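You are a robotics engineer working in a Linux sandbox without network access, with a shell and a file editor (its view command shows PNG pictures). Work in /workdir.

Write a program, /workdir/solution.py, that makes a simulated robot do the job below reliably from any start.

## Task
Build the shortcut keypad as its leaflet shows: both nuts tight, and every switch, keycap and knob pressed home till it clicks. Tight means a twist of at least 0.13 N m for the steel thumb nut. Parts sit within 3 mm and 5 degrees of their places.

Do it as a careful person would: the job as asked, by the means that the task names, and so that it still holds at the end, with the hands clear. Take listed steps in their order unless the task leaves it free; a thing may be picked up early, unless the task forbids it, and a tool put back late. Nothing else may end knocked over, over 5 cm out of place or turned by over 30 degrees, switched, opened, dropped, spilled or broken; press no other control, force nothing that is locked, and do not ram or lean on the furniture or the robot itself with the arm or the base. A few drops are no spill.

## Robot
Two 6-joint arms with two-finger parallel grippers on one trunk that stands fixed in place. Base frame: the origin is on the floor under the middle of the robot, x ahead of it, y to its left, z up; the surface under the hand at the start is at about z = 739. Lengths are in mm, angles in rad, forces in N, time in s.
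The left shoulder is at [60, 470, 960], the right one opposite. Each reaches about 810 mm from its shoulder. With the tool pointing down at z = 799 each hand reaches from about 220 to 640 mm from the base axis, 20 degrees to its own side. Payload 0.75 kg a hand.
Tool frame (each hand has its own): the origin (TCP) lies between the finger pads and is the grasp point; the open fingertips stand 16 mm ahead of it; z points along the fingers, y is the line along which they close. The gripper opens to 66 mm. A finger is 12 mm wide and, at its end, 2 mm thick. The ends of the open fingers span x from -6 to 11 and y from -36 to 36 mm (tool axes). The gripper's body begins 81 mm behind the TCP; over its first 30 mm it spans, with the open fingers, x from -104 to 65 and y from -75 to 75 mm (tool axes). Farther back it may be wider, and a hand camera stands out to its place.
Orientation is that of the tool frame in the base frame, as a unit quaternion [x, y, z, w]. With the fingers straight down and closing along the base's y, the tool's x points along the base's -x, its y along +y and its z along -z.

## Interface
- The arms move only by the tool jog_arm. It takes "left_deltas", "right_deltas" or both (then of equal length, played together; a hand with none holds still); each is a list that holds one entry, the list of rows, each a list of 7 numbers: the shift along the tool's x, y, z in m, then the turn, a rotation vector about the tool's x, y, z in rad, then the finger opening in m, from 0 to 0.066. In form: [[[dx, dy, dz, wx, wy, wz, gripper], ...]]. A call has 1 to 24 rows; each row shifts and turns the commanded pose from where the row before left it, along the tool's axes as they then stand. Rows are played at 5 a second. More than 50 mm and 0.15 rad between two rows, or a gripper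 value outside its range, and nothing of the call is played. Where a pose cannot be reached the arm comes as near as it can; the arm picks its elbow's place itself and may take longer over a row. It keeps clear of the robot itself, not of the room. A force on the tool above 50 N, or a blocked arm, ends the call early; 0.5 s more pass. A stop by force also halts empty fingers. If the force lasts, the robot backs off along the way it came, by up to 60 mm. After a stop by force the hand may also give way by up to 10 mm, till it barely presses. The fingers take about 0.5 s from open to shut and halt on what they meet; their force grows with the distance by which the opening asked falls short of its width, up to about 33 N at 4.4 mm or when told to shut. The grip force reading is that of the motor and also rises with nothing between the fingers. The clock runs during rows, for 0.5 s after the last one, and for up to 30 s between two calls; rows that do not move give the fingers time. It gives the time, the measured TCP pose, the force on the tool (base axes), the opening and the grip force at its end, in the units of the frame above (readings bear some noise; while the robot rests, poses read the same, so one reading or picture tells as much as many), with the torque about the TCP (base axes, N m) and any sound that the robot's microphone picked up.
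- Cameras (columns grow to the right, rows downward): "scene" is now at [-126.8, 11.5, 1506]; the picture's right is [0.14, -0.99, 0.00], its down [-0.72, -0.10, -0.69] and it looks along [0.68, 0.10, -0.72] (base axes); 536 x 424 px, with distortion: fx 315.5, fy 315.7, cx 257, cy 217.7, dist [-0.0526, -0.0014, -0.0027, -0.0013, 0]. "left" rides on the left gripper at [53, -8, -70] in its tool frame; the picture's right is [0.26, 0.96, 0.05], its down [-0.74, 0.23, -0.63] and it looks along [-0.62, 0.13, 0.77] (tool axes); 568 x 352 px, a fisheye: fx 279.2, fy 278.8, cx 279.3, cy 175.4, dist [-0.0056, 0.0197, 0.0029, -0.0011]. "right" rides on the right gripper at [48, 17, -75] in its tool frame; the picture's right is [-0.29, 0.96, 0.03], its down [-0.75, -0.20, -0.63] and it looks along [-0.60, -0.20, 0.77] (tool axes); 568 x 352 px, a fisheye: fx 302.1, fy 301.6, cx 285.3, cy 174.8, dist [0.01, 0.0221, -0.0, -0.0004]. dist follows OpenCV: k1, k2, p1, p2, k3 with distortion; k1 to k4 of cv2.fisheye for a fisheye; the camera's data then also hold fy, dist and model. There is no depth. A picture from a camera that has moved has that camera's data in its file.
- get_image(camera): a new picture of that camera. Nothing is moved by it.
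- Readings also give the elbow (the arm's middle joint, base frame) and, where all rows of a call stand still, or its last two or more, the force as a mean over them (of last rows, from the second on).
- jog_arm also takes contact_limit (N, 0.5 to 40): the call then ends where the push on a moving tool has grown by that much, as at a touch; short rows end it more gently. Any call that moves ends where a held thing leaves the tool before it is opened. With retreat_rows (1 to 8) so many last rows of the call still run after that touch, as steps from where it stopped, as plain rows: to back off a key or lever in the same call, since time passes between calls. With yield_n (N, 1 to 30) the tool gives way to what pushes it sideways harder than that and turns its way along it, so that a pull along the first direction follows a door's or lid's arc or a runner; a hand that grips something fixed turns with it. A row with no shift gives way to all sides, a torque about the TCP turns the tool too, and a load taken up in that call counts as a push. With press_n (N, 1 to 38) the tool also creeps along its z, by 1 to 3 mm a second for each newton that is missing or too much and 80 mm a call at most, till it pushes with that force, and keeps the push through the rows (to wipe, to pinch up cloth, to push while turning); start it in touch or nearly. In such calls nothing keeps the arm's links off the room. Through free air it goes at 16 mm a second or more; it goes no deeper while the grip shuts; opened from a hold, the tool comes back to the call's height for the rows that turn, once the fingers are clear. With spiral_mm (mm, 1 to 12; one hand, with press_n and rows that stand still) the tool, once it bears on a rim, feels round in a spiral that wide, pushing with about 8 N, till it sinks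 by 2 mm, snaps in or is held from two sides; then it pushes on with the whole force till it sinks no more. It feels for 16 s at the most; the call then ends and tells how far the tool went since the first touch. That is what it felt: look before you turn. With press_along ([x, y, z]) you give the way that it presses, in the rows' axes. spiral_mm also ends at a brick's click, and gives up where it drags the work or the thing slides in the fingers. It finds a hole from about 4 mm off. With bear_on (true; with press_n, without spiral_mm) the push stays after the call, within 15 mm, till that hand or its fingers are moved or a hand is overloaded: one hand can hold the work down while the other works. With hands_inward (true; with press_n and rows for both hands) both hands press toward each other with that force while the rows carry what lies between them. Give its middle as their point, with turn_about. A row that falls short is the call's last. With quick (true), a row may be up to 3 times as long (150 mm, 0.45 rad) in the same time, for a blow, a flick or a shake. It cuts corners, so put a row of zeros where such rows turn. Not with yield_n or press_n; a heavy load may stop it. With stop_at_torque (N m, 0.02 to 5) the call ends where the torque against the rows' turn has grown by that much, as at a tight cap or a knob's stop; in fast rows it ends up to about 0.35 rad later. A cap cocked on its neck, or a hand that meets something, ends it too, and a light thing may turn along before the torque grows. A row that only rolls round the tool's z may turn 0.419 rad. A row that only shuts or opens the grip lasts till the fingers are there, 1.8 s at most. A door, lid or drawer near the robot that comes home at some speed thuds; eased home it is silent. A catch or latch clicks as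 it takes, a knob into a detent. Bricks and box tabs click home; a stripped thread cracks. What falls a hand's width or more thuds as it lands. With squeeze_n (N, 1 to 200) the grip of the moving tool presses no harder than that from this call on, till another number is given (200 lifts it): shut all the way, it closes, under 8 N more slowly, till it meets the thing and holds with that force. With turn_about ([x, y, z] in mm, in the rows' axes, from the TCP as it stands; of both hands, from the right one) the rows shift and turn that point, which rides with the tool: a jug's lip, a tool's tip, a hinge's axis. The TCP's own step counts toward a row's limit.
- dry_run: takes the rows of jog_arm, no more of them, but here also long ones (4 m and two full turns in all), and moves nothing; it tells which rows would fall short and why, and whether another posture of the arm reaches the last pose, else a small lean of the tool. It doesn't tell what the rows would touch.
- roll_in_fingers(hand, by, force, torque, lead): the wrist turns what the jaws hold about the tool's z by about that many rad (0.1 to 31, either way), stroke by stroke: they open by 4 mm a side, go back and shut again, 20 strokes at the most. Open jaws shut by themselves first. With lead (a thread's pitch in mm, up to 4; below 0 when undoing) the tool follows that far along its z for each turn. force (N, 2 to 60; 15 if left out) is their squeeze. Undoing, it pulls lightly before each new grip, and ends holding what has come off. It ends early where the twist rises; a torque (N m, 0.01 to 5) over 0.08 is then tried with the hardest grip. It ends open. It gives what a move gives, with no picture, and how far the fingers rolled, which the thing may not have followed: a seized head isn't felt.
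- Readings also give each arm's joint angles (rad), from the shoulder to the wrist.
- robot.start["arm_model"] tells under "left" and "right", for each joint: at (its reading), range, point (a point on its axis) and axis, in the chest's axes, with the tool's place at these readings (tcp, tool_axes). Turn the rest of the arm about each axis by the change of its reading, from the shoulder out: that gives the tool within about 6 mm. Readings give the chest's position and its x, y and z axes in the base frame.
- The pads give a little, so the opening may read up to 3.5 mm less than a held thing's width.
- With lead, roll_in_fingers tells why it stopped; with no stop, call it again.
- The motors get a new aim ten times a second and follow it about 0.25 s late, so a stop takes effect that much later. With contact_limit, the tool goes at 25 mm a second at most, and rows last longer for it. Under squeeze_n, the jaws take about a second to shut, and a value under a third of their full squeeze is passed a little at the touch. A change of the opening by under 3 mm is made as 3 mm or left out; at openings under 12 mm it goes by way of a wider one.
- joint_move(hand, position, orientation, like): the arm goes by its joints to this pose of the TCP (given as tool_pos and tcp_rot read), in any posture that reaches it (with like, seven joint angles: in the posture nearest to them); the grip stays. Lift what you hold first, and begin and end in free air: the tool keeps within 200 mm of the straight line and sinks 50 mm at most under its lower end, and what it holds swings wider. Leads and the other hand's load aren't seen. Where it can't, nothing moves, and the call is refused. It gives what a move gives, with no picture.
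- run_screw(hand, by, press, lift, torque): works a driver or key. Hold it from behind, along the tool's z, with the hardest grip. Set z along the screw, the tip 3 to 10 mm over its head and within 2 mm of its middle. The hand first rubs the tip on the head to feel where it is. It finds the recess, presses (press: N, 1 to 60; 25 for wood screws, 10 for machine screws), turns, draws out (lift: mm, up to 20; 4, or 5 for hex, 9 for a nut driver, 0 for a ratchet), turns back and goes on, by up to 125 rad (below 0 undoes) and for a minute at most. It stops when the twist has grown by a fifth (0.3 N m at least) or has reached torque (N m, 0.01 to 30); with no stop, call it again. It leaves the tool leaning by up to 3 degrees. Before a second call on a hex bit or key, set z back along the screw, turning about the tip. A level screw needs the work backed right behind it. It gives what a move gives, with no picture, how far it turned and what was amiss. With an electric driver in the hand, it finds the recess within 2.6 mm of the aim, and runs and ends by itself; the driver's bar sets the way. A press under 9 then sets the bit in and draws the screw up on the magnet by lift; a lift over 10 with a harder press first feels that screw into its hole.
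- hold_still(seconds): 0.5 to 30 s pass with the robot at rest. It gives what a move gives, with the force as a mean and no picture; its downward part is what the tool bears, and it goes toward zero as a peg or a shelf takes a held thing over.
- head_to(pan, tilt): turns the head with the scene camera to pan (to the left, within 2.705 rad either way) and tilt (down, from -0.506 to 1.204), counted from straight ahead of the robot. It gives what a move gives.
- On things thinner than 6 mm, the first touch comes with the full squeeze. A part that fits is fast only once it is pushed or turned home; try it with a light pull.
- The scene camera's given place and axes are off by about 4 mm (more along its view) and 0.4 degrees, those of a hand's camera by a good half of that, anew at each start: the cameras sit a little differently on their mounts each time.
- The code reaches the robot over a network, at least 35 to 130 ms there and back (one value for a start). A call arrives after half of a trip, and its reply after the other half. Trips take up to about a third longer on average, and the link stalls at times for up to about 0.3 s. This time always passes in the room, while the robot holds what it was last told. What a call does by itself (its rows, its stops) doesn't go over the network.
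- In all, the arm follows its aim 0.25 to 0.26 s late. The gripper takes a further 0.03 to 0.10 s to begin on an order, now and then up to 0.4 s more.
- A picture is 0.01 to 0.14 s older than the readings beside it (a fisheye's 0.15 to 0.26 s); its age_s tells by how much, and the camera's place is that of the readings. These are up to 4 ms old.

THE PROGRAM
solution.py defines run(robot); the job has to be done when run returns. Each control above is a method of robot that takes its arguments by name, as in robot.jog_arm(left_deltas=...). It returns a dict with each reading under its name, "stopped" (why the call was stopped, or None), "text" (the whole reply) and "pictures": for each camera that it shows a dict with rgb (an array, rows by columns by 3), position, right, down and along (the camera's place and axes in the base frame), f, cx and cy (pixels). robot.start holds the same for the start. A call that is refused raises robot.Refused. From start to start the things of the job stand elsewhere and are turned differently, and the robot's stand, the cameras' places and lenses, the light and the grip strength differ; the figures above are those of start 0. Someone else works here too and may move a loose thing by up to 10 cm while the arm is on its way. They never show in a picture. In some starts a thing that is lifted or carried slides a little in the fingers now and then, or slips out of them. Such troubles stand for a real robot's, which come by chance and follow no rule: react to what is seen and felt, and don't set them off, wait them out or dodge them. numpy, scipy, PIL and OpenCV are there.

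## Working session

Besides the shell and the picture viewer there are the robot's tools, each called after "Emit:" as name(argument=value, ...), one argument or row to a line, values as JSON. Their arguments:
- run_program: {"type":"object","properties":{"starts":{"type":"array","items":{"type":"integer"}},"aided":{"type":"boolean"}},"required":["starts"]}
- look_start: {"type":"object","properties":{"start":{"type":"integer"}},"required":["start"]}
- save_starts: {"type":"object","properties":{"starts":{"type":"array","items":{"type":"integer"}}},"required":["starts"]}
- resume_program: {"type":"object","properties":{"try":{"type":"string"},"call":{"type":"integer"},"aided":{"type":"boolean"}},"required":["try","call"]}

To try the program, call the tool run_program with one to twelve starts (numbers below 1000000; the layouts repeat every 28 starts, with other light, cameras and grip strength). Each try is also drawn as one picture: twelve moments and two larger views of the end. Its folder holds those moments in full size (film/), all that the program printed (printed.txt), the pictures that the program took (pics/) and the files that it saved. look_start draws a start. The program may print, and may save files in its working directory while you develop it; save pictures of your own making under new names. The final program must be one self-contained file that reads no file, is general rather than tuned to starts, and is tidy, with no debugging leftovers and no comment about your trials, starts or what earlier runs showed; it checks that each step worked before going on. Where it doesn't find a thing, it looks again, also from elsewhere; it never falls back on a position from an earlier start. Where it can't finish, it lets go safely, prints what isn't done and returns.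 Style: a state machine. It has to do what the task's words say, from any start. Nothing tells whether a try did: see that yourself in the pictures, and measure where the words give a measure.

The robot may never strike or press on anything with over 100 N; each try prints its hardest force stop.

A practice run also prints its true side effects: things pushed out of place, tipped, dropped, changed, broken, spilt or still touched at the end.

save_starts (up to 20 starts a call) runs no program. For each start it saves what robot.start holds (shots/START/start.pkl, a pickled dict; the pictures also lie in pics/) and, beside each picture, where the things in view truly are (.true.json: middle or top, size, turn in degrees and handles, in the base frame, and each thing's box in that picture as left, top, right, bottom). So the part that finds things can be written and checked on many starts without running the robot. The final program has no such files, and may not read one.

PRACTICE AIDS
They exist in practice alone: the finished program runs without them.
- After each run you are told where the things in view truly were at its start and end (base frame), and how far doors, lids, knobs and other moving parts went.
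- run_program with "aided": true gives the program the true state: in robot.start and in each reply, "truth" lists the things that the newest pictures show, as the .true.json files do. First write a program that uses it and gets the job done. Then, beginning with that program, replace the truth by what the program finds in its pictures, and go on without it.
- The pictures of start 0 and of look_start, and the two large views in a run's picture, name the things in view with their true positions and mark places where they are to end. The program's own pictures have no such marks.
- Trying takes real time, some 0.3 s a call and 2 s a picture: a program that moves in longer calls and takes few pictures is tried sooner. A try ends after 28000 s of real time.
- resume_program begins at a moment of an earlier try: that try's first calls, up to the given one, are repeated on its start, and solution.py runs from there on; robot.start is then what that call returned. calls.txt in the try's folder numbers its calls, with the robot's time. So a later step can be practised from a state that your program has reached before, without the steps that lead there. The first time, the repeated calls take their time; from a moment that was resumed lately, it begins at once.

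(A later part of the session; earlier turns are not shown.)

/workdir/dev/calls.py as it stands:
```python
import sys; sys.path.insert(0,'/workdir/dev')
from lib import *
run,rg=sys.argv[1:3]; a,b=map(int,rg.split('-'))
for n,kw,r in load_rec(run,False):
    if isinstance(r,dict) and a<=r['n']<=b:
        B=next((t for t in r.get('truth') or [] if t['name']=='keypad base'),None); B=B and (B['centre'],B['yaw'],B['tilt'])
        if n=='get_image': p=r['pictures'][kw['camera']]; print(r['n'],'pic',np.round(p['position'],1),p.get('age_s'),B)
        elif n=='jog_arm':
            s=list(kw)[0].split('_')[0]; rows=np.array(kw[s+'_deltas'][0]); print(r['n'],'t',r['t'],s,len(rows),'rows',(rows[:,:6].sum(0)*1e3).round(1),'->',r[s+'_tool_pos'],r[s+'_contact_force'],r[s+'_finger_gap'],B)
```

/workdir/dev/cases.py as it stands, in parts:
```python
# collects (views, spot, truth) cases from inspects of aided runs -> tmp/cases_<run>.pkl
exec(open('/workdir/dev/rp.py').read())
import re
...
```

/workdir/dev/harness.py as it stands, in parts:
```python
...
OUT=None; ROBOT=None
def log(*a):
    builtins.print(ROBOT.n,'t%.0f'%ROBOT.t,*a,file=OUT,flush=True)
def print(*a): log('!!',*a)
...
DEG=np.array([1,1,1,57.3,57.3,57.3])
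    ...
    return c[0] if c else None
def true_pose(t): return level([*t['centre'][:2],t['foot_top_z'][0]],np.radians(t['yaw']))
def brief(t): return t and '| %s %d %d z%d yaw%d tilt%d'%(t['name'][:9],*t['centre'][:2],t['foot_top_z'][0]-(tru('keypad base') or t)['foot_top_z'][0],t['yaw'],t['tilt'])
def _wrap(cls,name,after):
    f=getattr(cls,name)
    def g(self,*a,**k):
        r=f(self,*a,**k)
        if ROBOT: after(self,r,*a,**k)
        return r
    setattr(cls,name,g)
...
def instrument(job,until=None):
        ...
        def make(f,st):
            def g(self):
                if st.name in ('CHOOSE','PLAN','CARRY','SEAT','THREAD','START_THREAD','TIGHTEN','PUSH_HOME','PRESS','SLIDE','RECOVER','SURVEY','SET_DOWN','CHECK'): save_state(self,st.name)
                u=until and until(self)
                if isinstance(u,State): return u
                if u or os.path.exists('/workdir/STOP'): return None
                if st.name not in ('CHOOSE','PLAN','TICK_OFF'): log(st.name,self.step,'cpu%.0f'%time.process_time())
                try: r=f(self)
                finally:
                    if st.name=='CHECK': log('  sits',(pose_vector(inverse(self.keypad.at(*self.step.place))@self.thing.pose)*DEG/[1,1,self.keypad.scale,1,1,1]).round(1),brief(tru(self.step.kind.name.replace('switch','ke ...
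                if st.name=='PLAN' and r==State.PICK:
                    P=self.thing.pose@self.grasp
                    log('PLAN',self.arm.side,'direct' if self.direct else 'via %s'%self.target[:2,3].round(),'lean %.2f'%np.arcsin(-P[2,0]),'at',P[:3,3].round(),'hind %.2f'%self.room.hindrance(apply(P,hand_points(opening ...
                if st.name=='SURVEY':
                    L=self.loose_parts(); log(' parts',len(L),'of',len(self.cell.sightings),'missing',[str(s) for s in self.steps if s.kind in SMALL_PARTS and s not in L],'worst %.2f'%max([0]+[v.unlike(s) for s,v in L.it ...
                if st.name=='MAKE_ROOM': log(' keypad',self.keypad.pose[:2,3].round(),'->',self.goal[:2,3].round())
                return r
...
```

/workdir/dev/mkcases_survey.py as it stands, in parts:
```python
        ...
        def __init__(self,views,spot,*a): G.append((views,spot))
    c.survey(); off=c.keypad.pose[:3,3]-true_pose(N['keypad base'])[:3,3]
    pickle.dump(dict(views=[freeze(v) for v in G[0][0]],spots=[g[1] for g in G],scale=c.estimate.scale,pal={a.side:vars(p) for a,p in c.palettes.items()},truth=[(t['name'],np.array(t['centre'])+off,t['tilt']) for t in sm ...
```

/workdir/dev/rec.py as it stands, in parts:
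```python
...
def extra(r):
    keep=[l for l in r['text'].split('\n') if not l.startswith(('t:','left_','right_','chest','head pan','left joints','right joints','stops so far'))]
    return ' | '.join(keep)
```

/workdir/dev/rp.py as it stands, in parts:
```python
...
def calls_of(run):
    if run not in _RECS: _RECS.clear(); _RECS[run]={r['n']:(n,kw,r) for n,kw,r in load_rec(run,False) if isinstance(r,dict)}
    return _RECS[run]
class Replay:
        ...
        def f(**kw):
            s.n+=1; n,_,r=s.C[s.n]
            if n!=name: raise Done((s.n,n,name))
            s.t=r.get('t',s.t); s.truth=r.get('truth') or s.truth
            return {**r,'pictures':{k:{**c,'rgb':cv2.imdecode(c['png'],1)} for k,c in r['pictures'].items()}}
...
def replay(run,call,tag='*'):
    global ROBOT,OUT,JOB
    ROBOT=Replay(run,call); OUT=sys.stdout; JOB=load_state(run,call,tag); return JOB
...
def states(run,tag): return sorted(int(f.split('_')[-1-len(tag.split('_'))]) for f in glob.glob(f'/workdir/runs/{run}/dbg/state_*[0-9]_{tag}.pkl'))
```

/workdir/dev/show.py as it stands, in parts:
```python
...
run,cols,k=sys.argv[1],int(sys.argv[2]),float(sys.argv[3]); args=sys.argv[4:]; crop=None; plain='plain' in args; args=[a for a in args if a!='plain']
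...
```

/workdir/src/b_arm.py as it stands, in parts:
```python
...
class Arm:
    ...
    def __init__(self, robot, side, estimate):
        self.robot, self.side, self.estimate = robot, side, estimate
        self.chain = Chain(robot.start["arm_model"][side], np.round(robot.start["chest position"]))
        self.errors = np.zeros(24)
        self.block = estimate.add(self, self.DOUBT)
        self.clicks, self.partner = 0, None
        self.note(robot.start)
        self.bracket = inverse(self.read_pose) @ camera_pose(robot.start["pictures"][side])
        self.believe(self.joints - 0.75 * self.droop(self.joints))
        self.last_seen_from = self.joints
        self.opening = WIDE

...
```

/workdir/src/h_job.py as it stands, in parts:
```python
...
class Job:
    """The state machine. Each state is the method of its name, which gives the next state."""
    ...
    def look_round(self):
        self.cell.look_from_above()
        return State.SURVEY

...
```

```bash
cd /workdir; sort -k2 -n tmp/mon.txt | tail -2; for d in runs/043*; do echo == $d; grep -E '!!|parts|>>.*(stop|Stop|block)' $d/out.txt | cut -c1-190; done
```

```text
== runs/043_start28
92 t150  parts 18 of 20 missing [] worst 0.50 scale 0.960
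288 t494 !! circuit board: give rows for one hand, or as many for the one as for the other
329 t593 !! circuit board: the rows must be a list of 1 to 24 entries
331 t595    >> left hand out of reach, approached as far as the arm can: row 4 (row 4: joint 2 at its end (1 is at the shoulder); short by 32.0 mm and 0.07 rad) | stopped in row 4 (left hand
331 t595 !! circuit board: the left arm was stopped: stopped in row 4 (left hand): the force on the tool passed its limit at 61 N (the readings are from after the stop); the commanded pose i
== runs/043_start30
94 t155  parts 18 of 25 missing [] worst 0.75 scale 0.960
132 t225 !! keycap 2: the hand does not get down to it
155 t253 !! keycap 2: the hand does not get down to it
197 t315 !! circuit board: the hand does not get down to it
220 t343 !! circuit board: the hand does not get down to it
243 t371 !! circuit board: the hand does not get down to it
== runs/043_start33
92 t152  parts 18 of 27 missing [] worst 0.66 scale 0.983
283 t457  parts 18 of 30 missing [] worst 0.58 scale 0.983
613 t944 !! switch 1: it did not click
633 t970    >> stopped in row 3 (left hand): the force on the tool passed its limit at 50 N (the readings are from after the stop); the commanded pose is now the measured one
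633 t970 !! switch 1: the left arm was stopped: stopped in row 3 (left hand): the force on the tool passed its limit at 50 N (the readings are from after the stop); the commanded pose is now
658 t1002    >> stopped in row 3 (left hand): the force on the tool passed its limit at 52 N (the readings are from after the stop); the commanded pose is now the measured one
658 t1002 !! switch 1: the left arm was stopped: stopped in row 3 (left hand): the force on the tool passed its limit at 52 N (the readings are from after the stop); the commanded pose is no
728 t1101 !! switch 2: it did not click
750 t1129    >> stopped in row 3 (left hand): the force on the tool passed its limit at 51 N (the readings are from after the stop); the commanded pose is now the measured one
750 t1129 !! switch 2: the left arm was stopped: stopped in row 3 (left hand): the force on the tool passed its limit at 51 N (the readings are from after the stop); the commanded pose is no
774 t1159    >> heard: snap | stopped in row 2 (left hand): the force on the tool passed its limit at 50 N (the readings are from after the stop); the commanded pose is now the measured one
774 t1159 !! switch 2: the left arm was stopped: stopped in row 2 (left hand): the force on the tool passed its limit at 50 N (the readings are from after the stop); the commanded pose is no
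795 t1187    >> stopped in row 3 (left hand): the force on the tool passed its limit at 50 N (the readings are from after the stop); the commanded pose is now the measured one
795 t1187 !! switch 2: the left arm was stopped: stopped in row 3 (left hand): the force on the tool passed its limit at 50 N (the readings are from after the stop); the commanded pose is no
801 t1194 !! SKIP switch 2
1092 t1609  parts 11 of 24 missing [] worst 0.37 scale 0.983
1092 t1609 !! SKIP switch 6
1388 t2071 !! keycap 6: it does not sit at its place
1449 t2164 !! CRASH Traceback (most recent call last):
== runs/043_start34
93 t164  parts 18 of 26 missing [] worst 0.76 scale 0.976
292 t488  parts 18 of 27 missing [] worst 0.62 scale 0.975
663 t1038  parts 16 of 31 missing [] worst 0.71 scale 0.976
904 t1422 !! switch 6: it is no longer there
921 t1456 !! switch 6: it is no longer there
939 t1494 !! switch 6: it is no longer there
946 t1507 !! SKIP switch 6
1257 t1987 !! keycap 6: it does not sit at its place
1318 t2086  parts 3 of 21 missing ['keycap 6'] worst 0.31 scale 0.976
1371 t2186  parts 4 of 25 missing [] worst 1.04 scale 0.976
1371 t2186 !! SKIP keycap 6
1504 t2417    >> stopped in row 3 (right hand): the force on the tool passed its limit at 50 N (the readings are from after the stop); the commanded pose is now the measured one
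1504 t2417 !! knob 2: the right arm was stopped: stopped in row 3 (right hand): the force on the tool passed its limit at 50 N (the readings are from after the stop); the commanded pose is n
1524 t2446    >> heard: snap | stopped in row 3 (right hand): the force on the tool passed its limit at 50 N (the readings are from after the stop); the commanded pose is now the measured on
1524 t2446 !! knob 2: the right arm was stopped: stopped in row 3 (right hand): the force on the tool passed its limit at 50 N (the readings are from after the stop); the commanded pose is n
1544 t2476    >> stopped in row 3 (right hand): the force on the tool passed its limit at 50 N (the readings are from after the stop); the commanded pose is now the measured one
1544 t2476 !! knob 2: the right arm was stopped: stopped in row 3 (right hand): the force on the tool passed its limit at 50 N (the readings are from after the stop); the commanded pose is n
1564 t2505    >> stopped in row 3 (right hand): the force on the tool passed its limit at 50 N (the readings are from after the stop); the commanded pose is now the measured one
1564 t2505 !! knob 2: the right arm was stopped: stopped in row 3 (right hand): the force on the tool passed its limit at 50 N (the readings are from after the stop); the commanded pose is n
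== runs/043_start38
94 t154  parts 18 of 28 missing [] worst 0.81 scale 0.981
102 t181 !! thumb nut 1: it is no longer there
357 t566  parts 18 of 31 missing [] worst 0.82 scale 0.981
848 t1268    >> stopped in row 16 (left hand): the held thing left the tool; the commanded pose is now the measured one
848 t1268 !! switch 5: the left arm was stopped: stopped in row 16 (left hand): the held thing left the tool; the commanded pose is now the measured one
906 t1335  parts 12 of 31 missing [] worst 0.92 scale 0.981
929 t1403 !! SKIP switch 5
966 t1457 !! switch 6: it does not sink into its seat
1039 t1567  parts 11 of 37 missing [] worst 1.04 scale 0.981
1039 t1567 !! SKIP switch 6
1097 t1676 !! switch 7: it does not sink into its seat
1240 t1884 !! keycap 1: it did not click
1261 t1911    >> stopped in row 3 (left hand): the force on the tool passed its limit at 50 N (the readings are from after the stop); the commanded pose is now the measured one
1261 t1911 !! keycap 1: the left arm was stopped: stopped in row 3 (left hand): the force on the tool passed its limit at 50 N (the readings are from after the stop); the commanded pose is n
1284 t1940    >> stopped in row 3 (left hand): the force on the tool passed its limit at 50 N (the readings are from after the stop); the commanded pose is now the measured one
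1284 t1940 !! keycap 1: the left arm was stopped: stopped in row 3 (left hand): the force on the tool passed its limit at 50 N (the readings are from after the stop); the commanded pose is n
1309 t1971    >> stopped in row 3 (left hand): the force on the tool passed its limit at 55 N (the readings are from after the stop); the commanded pose is now the measured one
1309 t1971 !! keycap 1: the left arm was stopped: stopped in row 3 (left hand): the force on the tool passed its limit at 55 N (the readings are from after the stop); the commanded pose is n
== runs/043_start41
94 t158  parts 18 of 23 missing [] worst 0.80 scale 0.994
205 t325  parts 18 of 26 missing [] worst 0.74 scale 0.993
284 t442  parts 18 of 31 missing [] worst 0.70 scale 0.993
415 t667  parts 18 of 32 missing [] worst 0.42 scale 0.993
591 t956    >> stopped in row 2 (left hand): the held thing left the tool; the commanded pose is now the measured one
591 t956 !! thumb nut 1: the left arm was stopped: stopped in row 2 (left hand): the held thing left the tool; the commanded pose is now the measured one
1018 t1545 !! switch 7: the fingers missed it
1404 t2089 !! knob 1: it does not sit at its place
1452 t2164 !! knob 1: it does not sink into its seat
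1571 t2329  parts 0 of 18 missing ['knob 2'] worst 0.00 scale 0.993
1623 t2422  parts 0 of 23 missing ['knob 2'] worst 0.00 scale 0.993
1623 t2422 !! SKIP knob 2sort: cannot read: tmp/mon.txt: No such file or directory
```

```bash
cd /workdir && cat dev/w.sh; dev/w.sh 043_start28 255 340 | cut -c1-330
```

```text
#!/bin/bash
# w.sh run from to [grep -v]
awk -v a=$2 -v b=$3 '$1>=a && $1<=b' /workdir/runs/$1/out.txt | sed 's/  */ /g; s/ cpu[0-9]*//; s/\[ /[/g; s/ t[0-9]* / /' | grep -v "${4:-CARRY\|PICK\|move }" | cut -c1-120
255 gap 15.4
256 SET_DOWN knob 1
267 inspect knob 0.86 tip0.0 [658.6 402. -2.3] col1 0.38
267 MAKE_ROOM circuit board
267 keypad [582. 105.] -> [492. 15.]
267 SLIDE circuit board
272 gap 10.9
286 unsettled [9.33 4.08 -36.91 -0.01]
287 gap 0.0
288 !! circuit board: give rows for one hand, or as many for the one as for the other
288 RECOVER circuit board
292 >> right hand out of reach, approached as far as the arm can: row 3 (row 3: joint 2 at its end (1 is at the shoulder
295 fit keypad s0.10 v0.53 m2.1 [0. 1.7 0.2 0.1 -0. 0.3]
295 fit keypad s0.39 v0.59 m4.4 [-2.6 12.1 0. 0. 0. -6. ]
297 MAKE_ROOM circuit board
297 keypad [591. 132.] -> [491. 12.]
297 SLIDE circuit board
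312 unsettled [-38.04 -81.1 -19.62 -0.15]
313 gap 0.0
327 unsettled [12.04 7.23 -46.2 -0.01]
328 gap 0.0
329 !! circuit board: the rows must be a list of 1 to 24 entries
329 RECOVER circuit board
331 >> left hand out of reach, approached as far as the arm can: row 4 (row 4: joint 2 at its end (1 is at the shoulder)
331 !! circuit board: the left arm was stopped: stopped in row 4 (left hand): the force on the tool passed its limit at 
331 RECOVER circuit board
338 END
```

```bash
cd /workdir && dev/w.sh 043_start30 94 250 | cut -c1-200
```

```text
94 parts 18 of 25 missing [] worst 0.75 scale 0.960
94 MAKE_ROOM circuit board
94 keypad [535. 37.] -> [515. 37.]
94 FIND switch 4
98 inspect switch 0.69 tip0.0 [451.3 91.5 1.2] col4 0.52
98 PLAN left via [614. 428.] lean 0.10 at [453. 90. 757.] hind 0.00
105 gap 13.9
106 SET_DOWN switch 4
116 inspect switch 0.92 tip0.0 [613.2 427.8 1.9] col4 0.07
116 MAKE_ROOM circuit board
116 keypad [535. 37.] -> [515. 37.]
116 FIND keycap 2
120 inspect keycap 0.64 tip0.0 [449.1 145.7 -0.8] col2 0.50
120 PLAN left via [432. 275.] lean 0.00 at [452. 144. 748.] hind 0.00
132 unsettled [-1.08 1.02 -2.67 0. ]
132 !! keycap 2: the hand does not get down to it
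132 RECOVER keycap 2
138 MAKE_ROOM circuit board
138 keypad [535. 38.] -> [515. 38.]
138 FIND keycap 2
142 inspect keycap 0.67 tip0.0 [448.1 147.4 -1. ] col2 0.45
142 PLAN left via [432. 275.] lean 0.00 at [446. 144. 748.] hind 0.00
155 unsettled [-0.96 0.17 -2.86 -0. ]
155 !! keycap 2: the hand does not get down to it
155 RECOVER keycap 2
161 MAKE_ROOM circuit board
161 keypad [535. 37.] -> [515. 37.]
161 SLIDE circuit board
168 unsettled [0.48 0.89 -0.54 0. ]
169 gap 10.9
174 gap 3.0
182 MAKE_ROOM circuit board
182 keypad [518. 39.] -> [518. 39.]
182 FIND circuit board
184 PLAN left direct lean -0.31 at [374. 175. 757.] hind 0.00
187 fit board s0.71 v0.71 m3.1 [2.2 -0.5 0.2 0. -0.1 0.1]
191 fit board s0.39 v0.69 m6.7 [1.5 2.2 0.8 0.1 -0.2 -0.1]
197 unsettled [-1.88 2.93 -4.57 0.01]
197 !! circuit board: the hand does not get down to it
197 RECOVER circuit board
203 MAKE_ROOM circuit board
203 keypad [518. 39.] -> [518. 39.]
203 FIND circuit board
205 PLAN left direct lean 0.31 at [384. 169. 759.] hind 0.00
207 fit board s0.74 v0.63 m2.8 [-0.2 1.7 0.7 0.1 -0.1 0. ]
212 unsettled [0.91 0.41 2.28 0. ]
214 fit board s0.30 v0.68 m5.5 [1. 1.5 1.4 0.1 -0.2 0. ]
220 unsettled [-1.92 1.54 -3.66 0. ]
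220 !! circuit board: the hand does not get down to it
220 RECOVER circuit board
226 MAKE_ROOM circuit board
226 keypad [518. 39.] -> [518. 39.]
226 FIND circuit board
228 fit board s0.79 v0.94 m3.1 [-1.7 0.4 0.1 -0. 0.1 0.7]
228 PLAN left direct lean -0.31 at [388. 178. 757.] hind 0.00
231 fit board s0.71 v0.39 m3.0 [0. -2.2 -0.5 -0.2 0. 0.1]
236 fit board s0.12 v0.40 m4.8 [1. 1.7 0. 0. -0. -0. ]
236 fit board s0.63 v0.35 m2.9 [4. 4.9 -0.2 0. 0. 0.1]
243 unsettled [-2.6 1.94 -4.93 -0. ]
243 !! circuit board: the hand does not get down to it
243 RECOVER circuit board
244 >> left hand out of reach, approached as far as the arm can: row 1 (row 1: the arm can't take that pose from this po
249 END
```

```bash
cd /workdir && cat dev/show.py | head -40; cat dev/rp.py; python3 dev/calls.py 043_start30 120-133 | cut -c1-220
```

```text
# usage: show.py run cols scale [crop x,y,r] n1 n2 ... | a-b  : pictures by call number with fits drawn
import sys; sys.path.insert(0,'/workdir/dev')
from lib import *
run,cols,k=sys.argv[1],int(sys.argv[2]),float(sys.argv[3]); args=sys.argv[4:]; crop=None; plain='plain' in args; args=[a for a in args if a!='plain']
if ',' in args[0]: crop=list(map(float,args.pop(0).split(',')))
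want=set()
for a in args: want|=set(range(int(a.split('-')[0]),int(a.split('-')[-1])+1))
P={};F={}
for name,kw,r in load_rec(run,False):
    if name=='get_image' and r['n'] in want: P[r['n']]=(kw['camera'],cv2.imdecode(r['pictures'][kw['camera']]['png'],1))
    if name=='fit' and kw['n'] in want and not plain: F.setdefault(kw['n'],[]).append((kw,r))
ims=[]
for n,(cam,rgb) in sorted(P.items()):
    dots=[]
    for kw,(u,h) in F.get(n,[]): dots+=[(u[h>0.4],(0,255,0)),(u[h<=0.4],(255,0,0))]
    if cam=='scene': rgb=cv2.resize(rgb,(568,449))[50:402][::-1,::-1]; dots=[]
    c,r=((284,176),(284,176)) if crop is None else ((568-crop[0],352-crop[1]),(crop[2],crop[-1]))
    ims.append(zoom(rgb,c,r,k,text=f'{n} {cam} '+' '.join('%s %.2f'%(kw['name'],kw['s']) for kw,_ in F.get(n,[])),dots=dots))
save('m.png',grid(ims,cols)); print(sorted(P))
# offline replay: feeds recorded replies to a saved job state (valid while the calls' kinds stay the same)
exec(open('/workdir/dev/off.py').read())
for _f in ('rec','harness'): exec(compile(open(f'/workdir/dev/{_f}.py').read(),_f,'exec'))
class Done(Exception): pass
_RECS={}
def calls_of(run):
    if run not in _RECS: _RECS.clear(); _RECS[run]={r['n']:(n,kw,r) for n,kw,r in load_rec(run,False) if isinstance(r,dict)}
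    return _RECS[run]
class Replay:
    class Refused(Exception): pass
    def __init__(s,run,n): s.C=calls_of(run); s.n=n; s.t=0; s.truth=None; s.fits=[]
    def put(s,name,kw,r): s.fits.append((kw,r))
    def __getattr__(s,name):
        if name.startswith('__'): raise AttributeError(name)
        def f(**kw):
            s.n+=1; n,_,r=s.C[s.n]
            if n!=name: raise Done((s.n,n,name))
            s.t=r.get('t',s.t); s.truth=r.get('truth') or s.truth
            return {**r,'pictures':{k:{**c,'rgb':cv2.imdecode(c['png'],1)} for k,c in r['pictures'].items()}}
        return f
def replay(run,call,tag='*'):
    global ROBOT,OUT,JOB
    ROBOT=Replay(run,call); OUT=sys.stdout; JOB=load_state(run,call,tag); return JOB
def view_at(job,n):
    C=ROBOT.C; arm=next(a for a in job.cell.arms if a.side==C[n][1]['camera']); m=max(k for k in C if k<n and C[k][0]=='jog_arm')
    arm.note(C[m][2]); ROBOT.n=n-1; return job.cell.look(arm)
def states(run,tag): return sorted(int(f.split('_')[-1-len(tag.split('_'))]) for f in glob.glob(f'/workdir/runs/{run}/dbg/state_*[0-9]_{tag}.pkl'))
120 pic [411.8 122.7 887.2] 0.241 ([531.0, 34.0, 744.0], -92.0, 0)
121 t 215.6 left 10 rows [ 18.1   6.3  28.  -11.4 -87.3 387.6] -> [449.5, 137.9, 788.5] [2.4, -1.4, 3.6] 30.7 ([531.0, 34.0, 744.0], -92.0, 0)
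122 pic [397.7 154.1 858.5] 0.22 ([531.0, 34.0, 744.0], -92.0, 0)
123 t 217.3 left 5 rows [  0.6   4.4  23.4   2.1   0.  -18.5] -> [449.8, 141.1, 764.0] [0.6, -0.5, 2.3] 30.7 ([531.0, 34.0, 744.0], -92.0, 0)
124 pic [398.  157.1 834. ] 0.231 ([531.0, 34.0, 744.0], -92.0, 0)
125 t 218.9 left 5 rows [ -4.7  -0.7  17.5   1.8 -13.8  -5.4] -> [450.5, 140.5, 745.7] [-8.8, 6.8, 7.8] 30.7 ([531.0, 34.0, 744.0], -92.0, 0)
126 pic [398.5 155.9 815.8] 0.232 ([531.0, 34.0, 744.0], -92.0, 0)
127 t 220.0 left 2 rows [ 2.5  0.1  2.2 -5.9  6.1  3.4] -> [451.3, 140.3, 745.7] [-1.4, 1.0, 9.1] 30.7 ([531.0, 34.0, 744.0], -92.0, 0)
128 t 220.9 left 2 rows [1.2 0.1 0.6 1.5 6.2 5.7] -> [451.5, 140.1, 745.7] [1.6, -1.7, 9.0] 30.6 ([531.0, 34.0, 744.0], -92.0, 0)
129 t 221.9 left 2 rows [ 0.7  0.1  0.8 -1.4  3.4 -5.8] -> [451.4, 140.2, 745.7] [-3.2, 3.4, 7.5] 30.6 ([531.0, 34.0, 744.0], -92.0, 0)
130 t 222.8 left 2 rows [ 0.2  0.   0.9  0.   0.7 -1.4] -> [451.4, 140.2, 745.7] [-3.5, 3.3, 7.8] 30.6 ([531.0, 34.0, 744.0], -92.0, 0)
131 t 223.8 left 2 rows [ 0.4  0.1  0.8 -0.3  1.9 -0.8] -> [451.4, 140.2, 745.7] [-3.7, 3.2, 8.5] 30.6 ([531.0, 34.0, 744.0], -92.0, 0)
132 t 224.8 left 2 rows [ 0.4  0.1  0.8 -0.3  1.9 -0.8] -> [451.4, 140.1, 745.7] [0.4, -0.4, 9.2] 30.6 ([531.0, 34.0, 744.0], -92.0, 0)
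133 t 225.7 left 1 rows [0. 0. 0. 0. 0. 0.] -> [452.6, 142.0, 745.7] [-2.2, 4.2, 11.1] 37.2 ([531.0, 34.0, 744.0], -92.0, 0)
```

```bash
cd /workdir && python3 dev/show.py 043_start30 3 1.6 284,130,160,130 122 124 126 187 189 191 && cat > dev/er.py <<'E'
exec(open('/workdir/dev/rp.py').read())
for d in sorted(glob.glob('/workdir/runs/'+sys.argv[1])):
    run=d.split('/')[-1]; S=states(run,'CHOOSE')
    for n in (S[0],S[-1]):
        j=replay(run,n,'CHOOSE'); C=ROBOT.C
        tz=[t for k in sorted(C) for t in C[k][2].get('truth') or [] if 'keypad base' in t['name']][:1]
        builtins.print(run,n,'scale %.3f'%j.keypad.scale,'true %.3f'%(max(tz[0]['size'])/235.6) if tz else '','bench %.1f'%j.room.bench,tz and tz[0]['foot_top_z'][0])
        for a in j.cell.arms: builtins.print('   ',a.side,(a.errors[:6]*1e3).round(),(a.errors[6:12]*1e3).round(),a.errors[18:21].round(1),(a.errors[21:]*1e3).round())
E
python3 dev/er.py '043*'
```

```text
[122, 124, 126, 187, 189, 191]
043_start28 92 scale 0.960 true 0.959 bench 738.5 739.0
    left [  6.  -7.  11. -14. -48. -49.] [  0.  -1.  -0. -14.   4.   0.] [0.  3.5 3.1] [-3.  3. -2.]
    right [  1.   4.   6. -18. -30. -35.] [  0.  -5.  -1. -29.   3.   0.] [-1.1 -3.8  0.4] [-3. -0.  1.]
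043_start28 338 scale 0.960 true 0.959 bench 738.5 739.0
    left [  6.  -6.  11. -13. -47. -50.] [  0.  -1.  -1. -13.   6.   0.] [0.  3.5 3.2] [-3.  3. -2.]
    right [  1.   3.   5. -18. -30. -35.] [  0.  -5.  -1. -22.   5.   0.] [-1.  -3.9  0.5] [-3. -1.  1.]
043_start30 94 scale 0.960 true 0.963 bench 730.5 730.0
    left [ -2.  -9.  -2. -23.  15.  -9.] [ 0. -1.  4. 52. 53.  0.] [ 0.6  2.8 -1.7] [-3. -8. 10.]
    right [  1.   5.  -7.  17. -19. -34.] [ 0. -5. -0. -3.  2.  0.] [-0.5  1.4 -2.2] [-2.  4.  2.]
043_start30 249 scale 0.960 true 0.963 bench 730.5 730.0
    left [ -2. -12.  -1. -22.  16. -10.] [ 0.  1.  3. 52. 63.  0.] [ 0.3  2.8 -1.9] [-4. -6. 10.]
    right [  2.   5.  -7.  17. -19. -34.] [ 0. -5. -0. -2. -0.  0.] [-0.5  1.4 -2.1] [-2.  4.  2.]
043_start33 92 scale 0.983 true 0.985 bench 740.3 740.0
    left [-19.  -5.   8.  37. -10. -33.] [  0.  -2.  -3. -21. -11.   0.] [-1.2  2.6  3.1] [-2.  0.  3.]
    right [ 16.  -0.   4. -42. -36. -57.] [  0.  -1.  -1. -10.   1.   0.] [-0.7 -1.1 -2.3] [-2. -2.  3.]
043_start33 1395 scale 0.983 true 0.985 bench 740.7 740.0
    left [-19. -10.   6.  38.  -7. -33.] [  0.   5.  -4. -23. -11.   0.] [-1.2  2.9  3.4] [-1.  0.  4.]
    right [ 17.  -2.   5. -43. -34. -57.] [  0.   2.  -6. -20.   1.   0.] [-0.9 -0.8 -2.2] [-1. -1.  4.]
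043_start34 93 scale 0.976 true 0.976 bench 735.7 737.0
    left [ -6.   4.   2.  18.  31. -10.] [ 0. -3.  1.  0. -8.  0.] [ 1.6 -0.4  2.7] [ 1. -0.  0.]
    right [-13.  -7.   9.  26.  27. -86.] [ 0.  5.  1.  7. -6.  0.] [ 1.7 -0.3 -2.1] [-4. -1.  4.]
043_start34 1457 scale 0.976 true 0.976 bench 736.0 737.0
    left [-7.  6.  1. 17. 30. -9.] [  0.  -4.   3. -29.  -6.   0.] [ 1.8 -0.4  2.7] [ 1. -1. -0.]
    right [-12.  -9.  13.  24.  25. -85.] [ 0.  6. -4. 38. -5.  0.] [ 1.7 -0.5 -2. ] [-5. -0.  4.]
043_start38 94 scale 0.981 true 0.985 bench 728.5 728.0
    left [ -5.  -5.   2.   7.  14. -21.] [  0.   2.  -1. -14.  -3.   0.] [-0.   1.2  0.7] [-1.  1. -2.]
    right [ -2.   0.  -2.   2.  15. -27.] [  0.   1.   1. -12.  -7.   0.] [0.6 0.2 0.5] [-2. -5.  6.]
043_start38 1186 scale 0.981 true 0.985 bench 728.4 728.0
    left [ -5.  -5.   4.   7.  12. -21.] [  0.   4.  -6. -37. -10.   0.] [-0.1  1.2  0.7] [ 0.  2. -1.]
    right [ -2.  -0.   4.   1.  13. -27.] [  0.   2.  -6. -22. -10.   0.] [0.3 0.2 0.5] [-2. -4.  5.]
043_start41 94 scale 0.994 true 0.993 bench 729.2 728.0
    left [-18.  -2.  -1.   7.  38.  68.] [  0.  -1.   1. -39.  -9.   0.] [-1.4 -0.3 -0.2] [-4.  4. -0.]
    right [ -1.  -6.   4.  32. -27.  52.] [ 0. -2.  0.  2. -8.  0.] [ 1.4 -2.  -2.9] [-1. -0.  1.]
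043_start41 1623 scale 0.993 true 0.993 bench 728.4 728.0
    left [-19.   1.  -1.  10.  39.  67.] [  0.   0.  -6. -60.  -4.   0.] [-1.6  0.  -0.2] [-3.  6.  1.]
    right [ -1.  -8.   6.  32. -27.  51.] [ 0.  3. -7. 33. -0.  0.] [ 1.2 -2.2 -2.5] [-2.  0.  1.]
```

View /workdir/tmp/m.png

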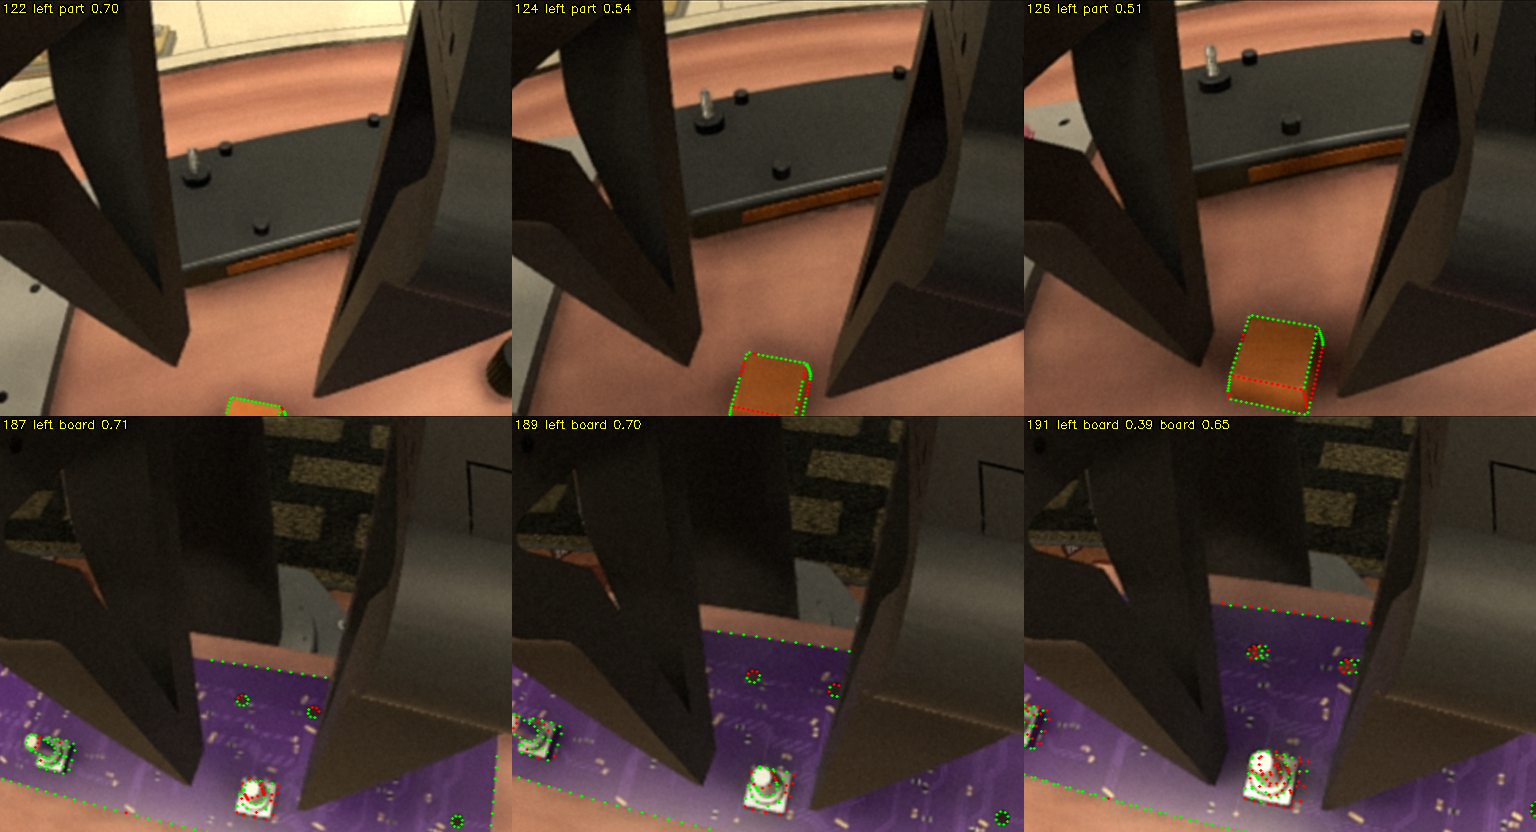

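```bash
cd /workdir && cat > dev/cal.py <<'E'
exec(open('/workdir/dev/rp.py').read())
def fresh(run):
    global ROBOT,OUT,JOB
    ROBOT=Replay(run,0); OUT=sys.stdout
    r=ROBOT.C[0][2]; ROBOT.start={**r,'pictures':{k:{**c,'rgb':cv2.imdecode(c['png'],1)} for k,c in r['pictures'].items()}}
    JOB=Job(ROBOT); return JOB
if __name__=='__main__':
    j=fresh(sys.argv[1])
    def after(s,r,view,*a,**k):
        nm='keypad' if s is JOB.keypad else 'tips' if not s.of_kit else [k.name for k,v in JOB.cell.boards.items() if v is s][0]
        a=view.arm; f=LAST[0]
        if f.support>0: log(a.side,nm,r,'s%.2f v%.2f m%.1f'%(f.support,f.in_view,f.surprise),(f.change*DEG).round(1),(a.errors[:6]*1e3).round(),(a.errors[9:11]*1e3).round(),a.errors[18:21].round(1),(a.errors[21:]*1e3).round(),'%.3f'%JOB.keypad.scale)
    LAST=[None]; _wrap(Thing,'fit',lambda s,f,v:LAST.__setitem__(0,f)); _wrap(Thing,'track',after)
    j.look_round()
E
python3 dev/cal.py 043_start30 | sed 's/  */ /g; s/\. / /g' | head -24; python3 dev/show.py 043_start30 3 1 5-16
```

```text
6 t13 left tips True s0.60 v1.00 m3.1 [ 2 -0.9 2.4 0.3 0.2 -0.6] [0 0 0 0 0 0.] [0 0.] [ 0.7 2.8 -0.6] [-4 -2 9.] 0.970
6 t13 left circuit board True s0.81 v0.84 m1.5 [-14.7 4.4 -18 -0.4 -1.2 1.2] [ 9 -10 -7 6 2 -8.] [-0 0.] [ 0.7 2.8 -0.6] [-4 -2 9.] 0.953
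6 t13 left keypad True s0.69 v0.81 m1.6 [-2.9 12.9 -0.6 -0.7 -1.7 1.2] [ 23 -7 -6 -27 10 -7.] [0 0.] [ 0.6 2.8 -0.6] [-4 -1 9.] 0.941
8 t25 left tips True s0.74 v1.00 m2.3 [-0.1 -0.1 -0.4 0.1 0.1 -0.4] [ 22 -7 -6 -26 11 -4.] [0 0.] [ 0.9 2.5 -0.4] [-5 -4 14.] 0.940
8 t25 left circuit board True s0.72 v0.96 m2.0 [-0.5 -2.8 -0.1 0 -0.1 0.1] [ 20 -16 5 -28 9 -30.] [-14 4.] [ 1.1 2.6 -0.4] [-4 -6 13.] 0.944
8 t25 left keypad True s0.73 v0.39 m2.0 [ 0.9 1.6 -4.1 -0.3 -0.1 -0.3] [ 25 -10 1 -30 15 -7.] [-20 4.] [ 1.2 2.5 -0.4] [-5 -7 13.] 0.938
11 t31 left circuit board True s0.74 v0.83 m3.5 [ 2 -2.5 -0.3 -0.6 -0.4 -0.1] [ 23 3 -17 -30 20 -20.] [-4 8.] [ 1.5 2.5 -0.5] [ -6 -11 11.] 0.942
11 t31 left keypad True s0.68 v0.40 m1.3 [-0.5 -0.3 0.8 0.2 0 -0 ] [ 26 2 -20 -29 24 -19.] [-6 11.] [ 1.4 2.5 -0.5] [ -6 -10 11.] 0.940
13 t34 left circuit board True s0.80 v0.93 m2.3 [-2.4 -1.1 -0.4 -0.1 -0.1 0 ] [ 28 -10 -4 -26 18 -13.] [-1 17.] [ 1.4 2.5 -0.6] [ -7 -10 11.] 0.933
13 t34 left switch plate False s0.32 v0.15 m1.3 [ 0.5 -2.2 -9.2 0.8 2 -1.6] [ 28 -10 -4 -26 18 -13.] [-1 17.] [ 1.4 2.5 -0.6] [ -7 -10 11.] 0.933
13 t34 left keypad True s0.71 v0.30 m1.2 [-0.4 -0.3 -0 -0 0 0.1] [ 23 -10 -6 -26 22 -14.] [-0 18.] [ 1.4 2.4 -0.6] [ -7 -11 11.] 0.932
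15 t39 left circuit board True s0.70 v0.87 m3.1 [-0.9 2.8 -0.5 0.2 -0 -0.1] [ 22 -12 -1 -26 21 -17.] [3 8.] [ 1.4 2.4 -0.6] [ -8 -12 10.] 0.936
15 t39 left keypad True s0.48 v0.50 m3.5 [ 0.9 -1.2 -1.3 -0.4 0.2 0.1] [ 18 -8 -5 -26 21 -23.] [-10 10.] [ 1.2 2.4 -0.6] [ -7 -10 10.] 0.939
17 t43 left circuit board True s0.76 v0.89 m2.5 [ 1.1 0.8 0.6 0.1 -0.1 0.1] [ 16 -6 -3 -25 18 -23.] [-12 10.] [ 1.1 2.4 -0.6] [ -7 -10 10.] 0.939
17 t43 left keypad False s0.56 v0.15 m3.6 [-0.4 0.1 -1.8 -0.2 0.4 0 ] [ 16 -6 -3 -25 18 -23.] [-12 10.] [ 1.1 2.4 -0.6] [ -7 -10 10.] 0.939
17 t43 left switch plate True s0.88 v0.63 m1.0 [-4.1 -5.1 -9.1 0.4 -0 -0.7] [ 15 -7 -3 -25 18 -23.] [-13 10.] [ 1.1 2.4 -0.6] [-7 -9 10.] 0.939
19 t48 left circuit board False s0.79 v0.17 m7.4 [-0 5.8 -1.6 0.4 0 0.2] [ 15 -7 -3 -25 18 -23.] [-13 10.] [ 1.1 2.4 -0.6] [-7 -9 10.] 0.939
19 t48 left keypad False s0.53 v0.75 m6.2 [-1.8 5.2 1.5 0.4 0.2 0 ] [ 15 -7 -3 -25 18 -23.] [-13 10.] [ 1.1 2.4 -0.6] [-7 -9 10.] 0.939
19 t48 left switch plate False s0.20 v0.05 m2.2 [-1.3 -0.2 -2.2 0.2 -0.1 -0 ] [ 15 -7 -3 -25 18 -23.] [-13 10.] [ 1.1 2.4 -0.6] [-7 -9 10.] 0.939
21 t51 left keypad False s0.40 v0.78 m3.9 [-1.5 2.9 1.8 0.4 0.1 0.1] [ 15 -7 -3 -25 18 -23.] [-13 10.] [ 1.1 2.4 -0.6] [-7 -9 10.] 0.939
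24 t58 right tips True s0.96 v1.00 m1.1 [-0.3 0.3 2.6 0 -0 -0.1] [0 0 0 0 0 0.] [0 0.] [-0.2 1.3 -2.3] [ 0 -0 1.] 0.939
24 t58 right switch plate True s0.82 v0.96 m1.6 [11.5 12.1 0.3 0 -2 0.2] [ 12 -3 7 30 -23 -5.] [ 0 -0.] [-0.2 1.3 -2.3] [-0 0 1.] 0.939
24 t58 right keypad True s0.65 v1.00 m2.6 [ 0.6 -0.5 -4.9 -1.4 -0.3 -0.2] [ 18 -6 12 14 -46 -3.] [ 0 -0.] [-0.2 1.2 -2.3] [-1 -0 1.] 0.939
26 t64 right tips True s0.85 v1.00 m0.3 [ 0 0 0.1 0 -0 -0 ] [ 18 -6 12 14 -46 -3.] [ 0 -0.] [-0.1 1.3 -2.3] [-0 -0 1.] 0.939
[6, 8, 11, 13, 15]
```

View /workdir/tmp/m.png

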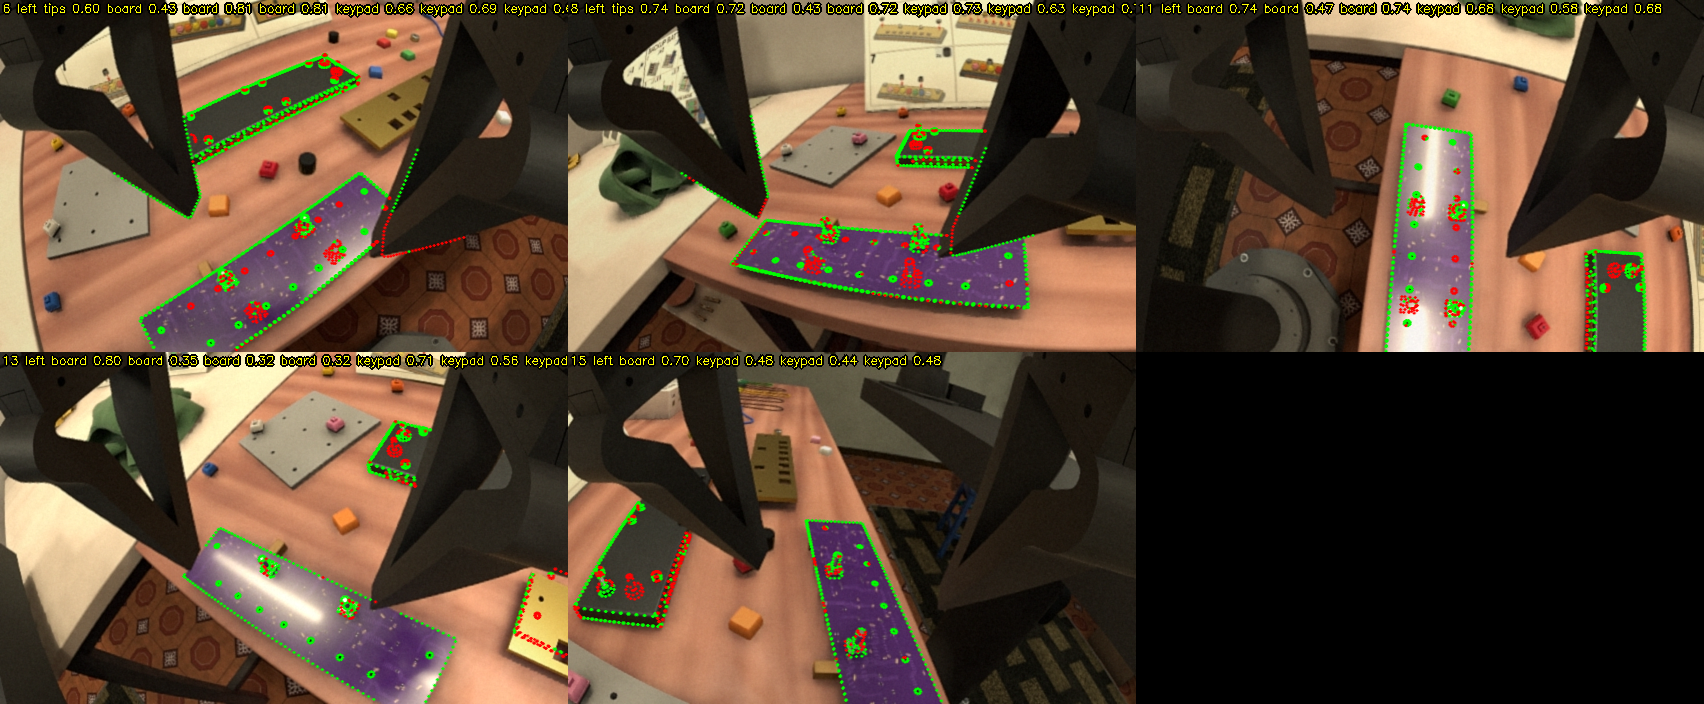

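```bash
cd /workdir && python3 dev/calls.py 043_start28 273-293 | cut -c1-150; python3 - <<'E'
exec(open('/workdir/dev/rp.py').read())
C=calls_of('043_start28')
for n in (273,275,276,277,280,286,291,292): 
    if C[n][0]=='jog_arm': builtins.print(n,C[n][2]['right_joint angles'],extra(C[n][2])[:300])
builtins.print(C[0][2]['arm_model']['right']['range'])
j=replay('043_start28',267,'SLIDE'); builtins.print([a.chain.reach for a in j.cell.arms])
E
```

```text
273 t 457.9 right 21 rows [-203.3  366.6  111.3   -3.8  -90.7 -131.1] -> [519.6, -70.2, 801.6] [-0.9, -0.9, 2.6] 25.6 None
274 t 459.0 right 3 rows [ 0.   0.   1.  -0.1 -0.1  0. ] -> [519.0, -70.3, 799.0] [-5.4, -5.3, 2.2] 25.6 None
275 pic [470.9 -57.5 864.8] 0.224 None
276 t 463.5 right 19 rows [ 4.1 -3.3 29.1  9.1 12.2  4.2] -> [517.5, -71.8, 768.8] [4.1, 3.9, 2.1] 25.6 None
277 t 465.9 right 9 rows [ -94.7   74.6   -1.2 -375.5 -477.5   32.4] -> [599.4, 1.9, 800.0] [7.3, 6.7, 0.8] 25.6 None
278 t 470.8 right 21 rows [ 60.8 -47.7 -24.9 294.5 382.2 -27.9] -> [533.0, -59.0, 780.9] [11.2, 10.1, -2.7] 25.6 None
279 t 472.6 right 6 rows [ 22.5 -16.3  23.2  78.3 101.5  -5.6] -> [515.6, -73.8, 767.0] [7.7, 6.3, 1.2] 25.6 None
280 t 474.9 right 9 rows [-102.5   78.8  -12.7 -391.9 -503.3   37.1] -> [602.1, 4.5, 819.0] [-14.3, -13.5, 1.3] 25.6 None
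281 t 479.8 right 21 rows [ 73.1 -56.3   3.2 312.4 403.7 -30.3] -> [534.0, -57.2, 780.0] [-8.2, -6.2, 0.6] 25.6 None
282 t 481.8 right 7 rows [ 19.  -14.5   6.   71.4  92.3  -6.4] -> [518.1, -71.4, 772.3] [4.9, 4.1, 1.1] 25.6 None
283 t 484.1 right 9 rows [-107.6   82.4  -21.4 -403.9 -517.6   37.1] -> [600.2, 3.4, 809.8] [6.4, 6.4, -2.4] 25.6 None
284 t 488.9 right 21 rows [ 76.7 -58.3   3.3 319.3 411.5 -28.8] -> [538.3, -53.2, 791.6] [4.0, 3.9, 1.1] 25.6 None
285 t 490.9 right 7 rows [ 22.9 -17.4  13.8  83.  105.4  -6. ] -> [519.8, -69.9, 774.9] [2.3, 2.7, 1.6] 25.6 None
286 t 493.2 right 9 rows [ -94.2   72.7    2.9 -373.9 -477.9   36.2] -> [599.5, 3.3, 805.7] [-14.4, -11.2, 2.8] 25.6 None
287 t 494.2 right 1 rows [0. 0. 0. 0. 0. 0.] -> [601.0, 2.2, 805.7] [-11.9, -11.7, 3.8] 0.0 None
289 t 495.2 left 1 rows [0. 0. 0. 0. 0. 0.] -> [567.6, 205.1, 771.1] [4.6, -2.8, -4.2] 17.9 None
290 t 498.0 left 11 rows [ -21.3  114.7  -75.1  -37.1  -43.4 -239.7] -> [615.2, 307.2, 843.9] [3.1, -0.7, -5.3] 17.9 None
291 t 499.1 right 1 rows [0. 0. 0. 0. 0. 0.] -> [600.2, 2.5, 802.8] [-1.1, -1.7, 1.4] 6.1 None
292 t 500.2 right 12 rows [-108.7  103.7  -10.6 -454.8 -427.3 -203.4] -> [617.1, 31.0, 834.4] [-1.5, -0.9, 1.6] 6.1 None
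293 t 504.2 right 17 rows [ 238.5 -385.9 -291.9  548.7  658.2  187.7] -> [316.1, -436.5, 898.5] [6.7, 2.5, -2.4] 6.1 None
273 [0.73, 1.143, 0.0, 0.525, -0.04, 1.408, 0.658] 
276 [0.73, 1.189, 0.0, 0.543, -0.04, 1.361, 0.658] 
277 [0.728, 1.208, 0.0, 0.534, -0.049, 0.757, 0.693] 
280 [0.728, 1.183, 0.0, 0.525, -0.049, 0.77, 0.696] 
286 [0.728, 1.204, 0.0, 0.524, -0.04, 0.77, 0.688] 
291 [0.728, 1.203, 0.0, 0.538, -0.047, 0.752, 0.695] 
292 [0.728, 1.229, 0.0, 0.466, 0.031, 0.607, 0.569] right hand out of reach, approached as far as the arm can: row 3 (row 3: joint 2 at its end (1 is at the shoulder); short by 10.0 mm and 0.035 rad)
[[-3.05433, 3.05433], [-1.81514, 1.22173], [0.0, 0.0], [0.03491, 3.10669], [-3.05433, 3.05433], [-1.8326, 2.19911], [-3.05433, 3.05433]]
[np.float64(593.3474816350375), np.float64(593.664046934445)]
```

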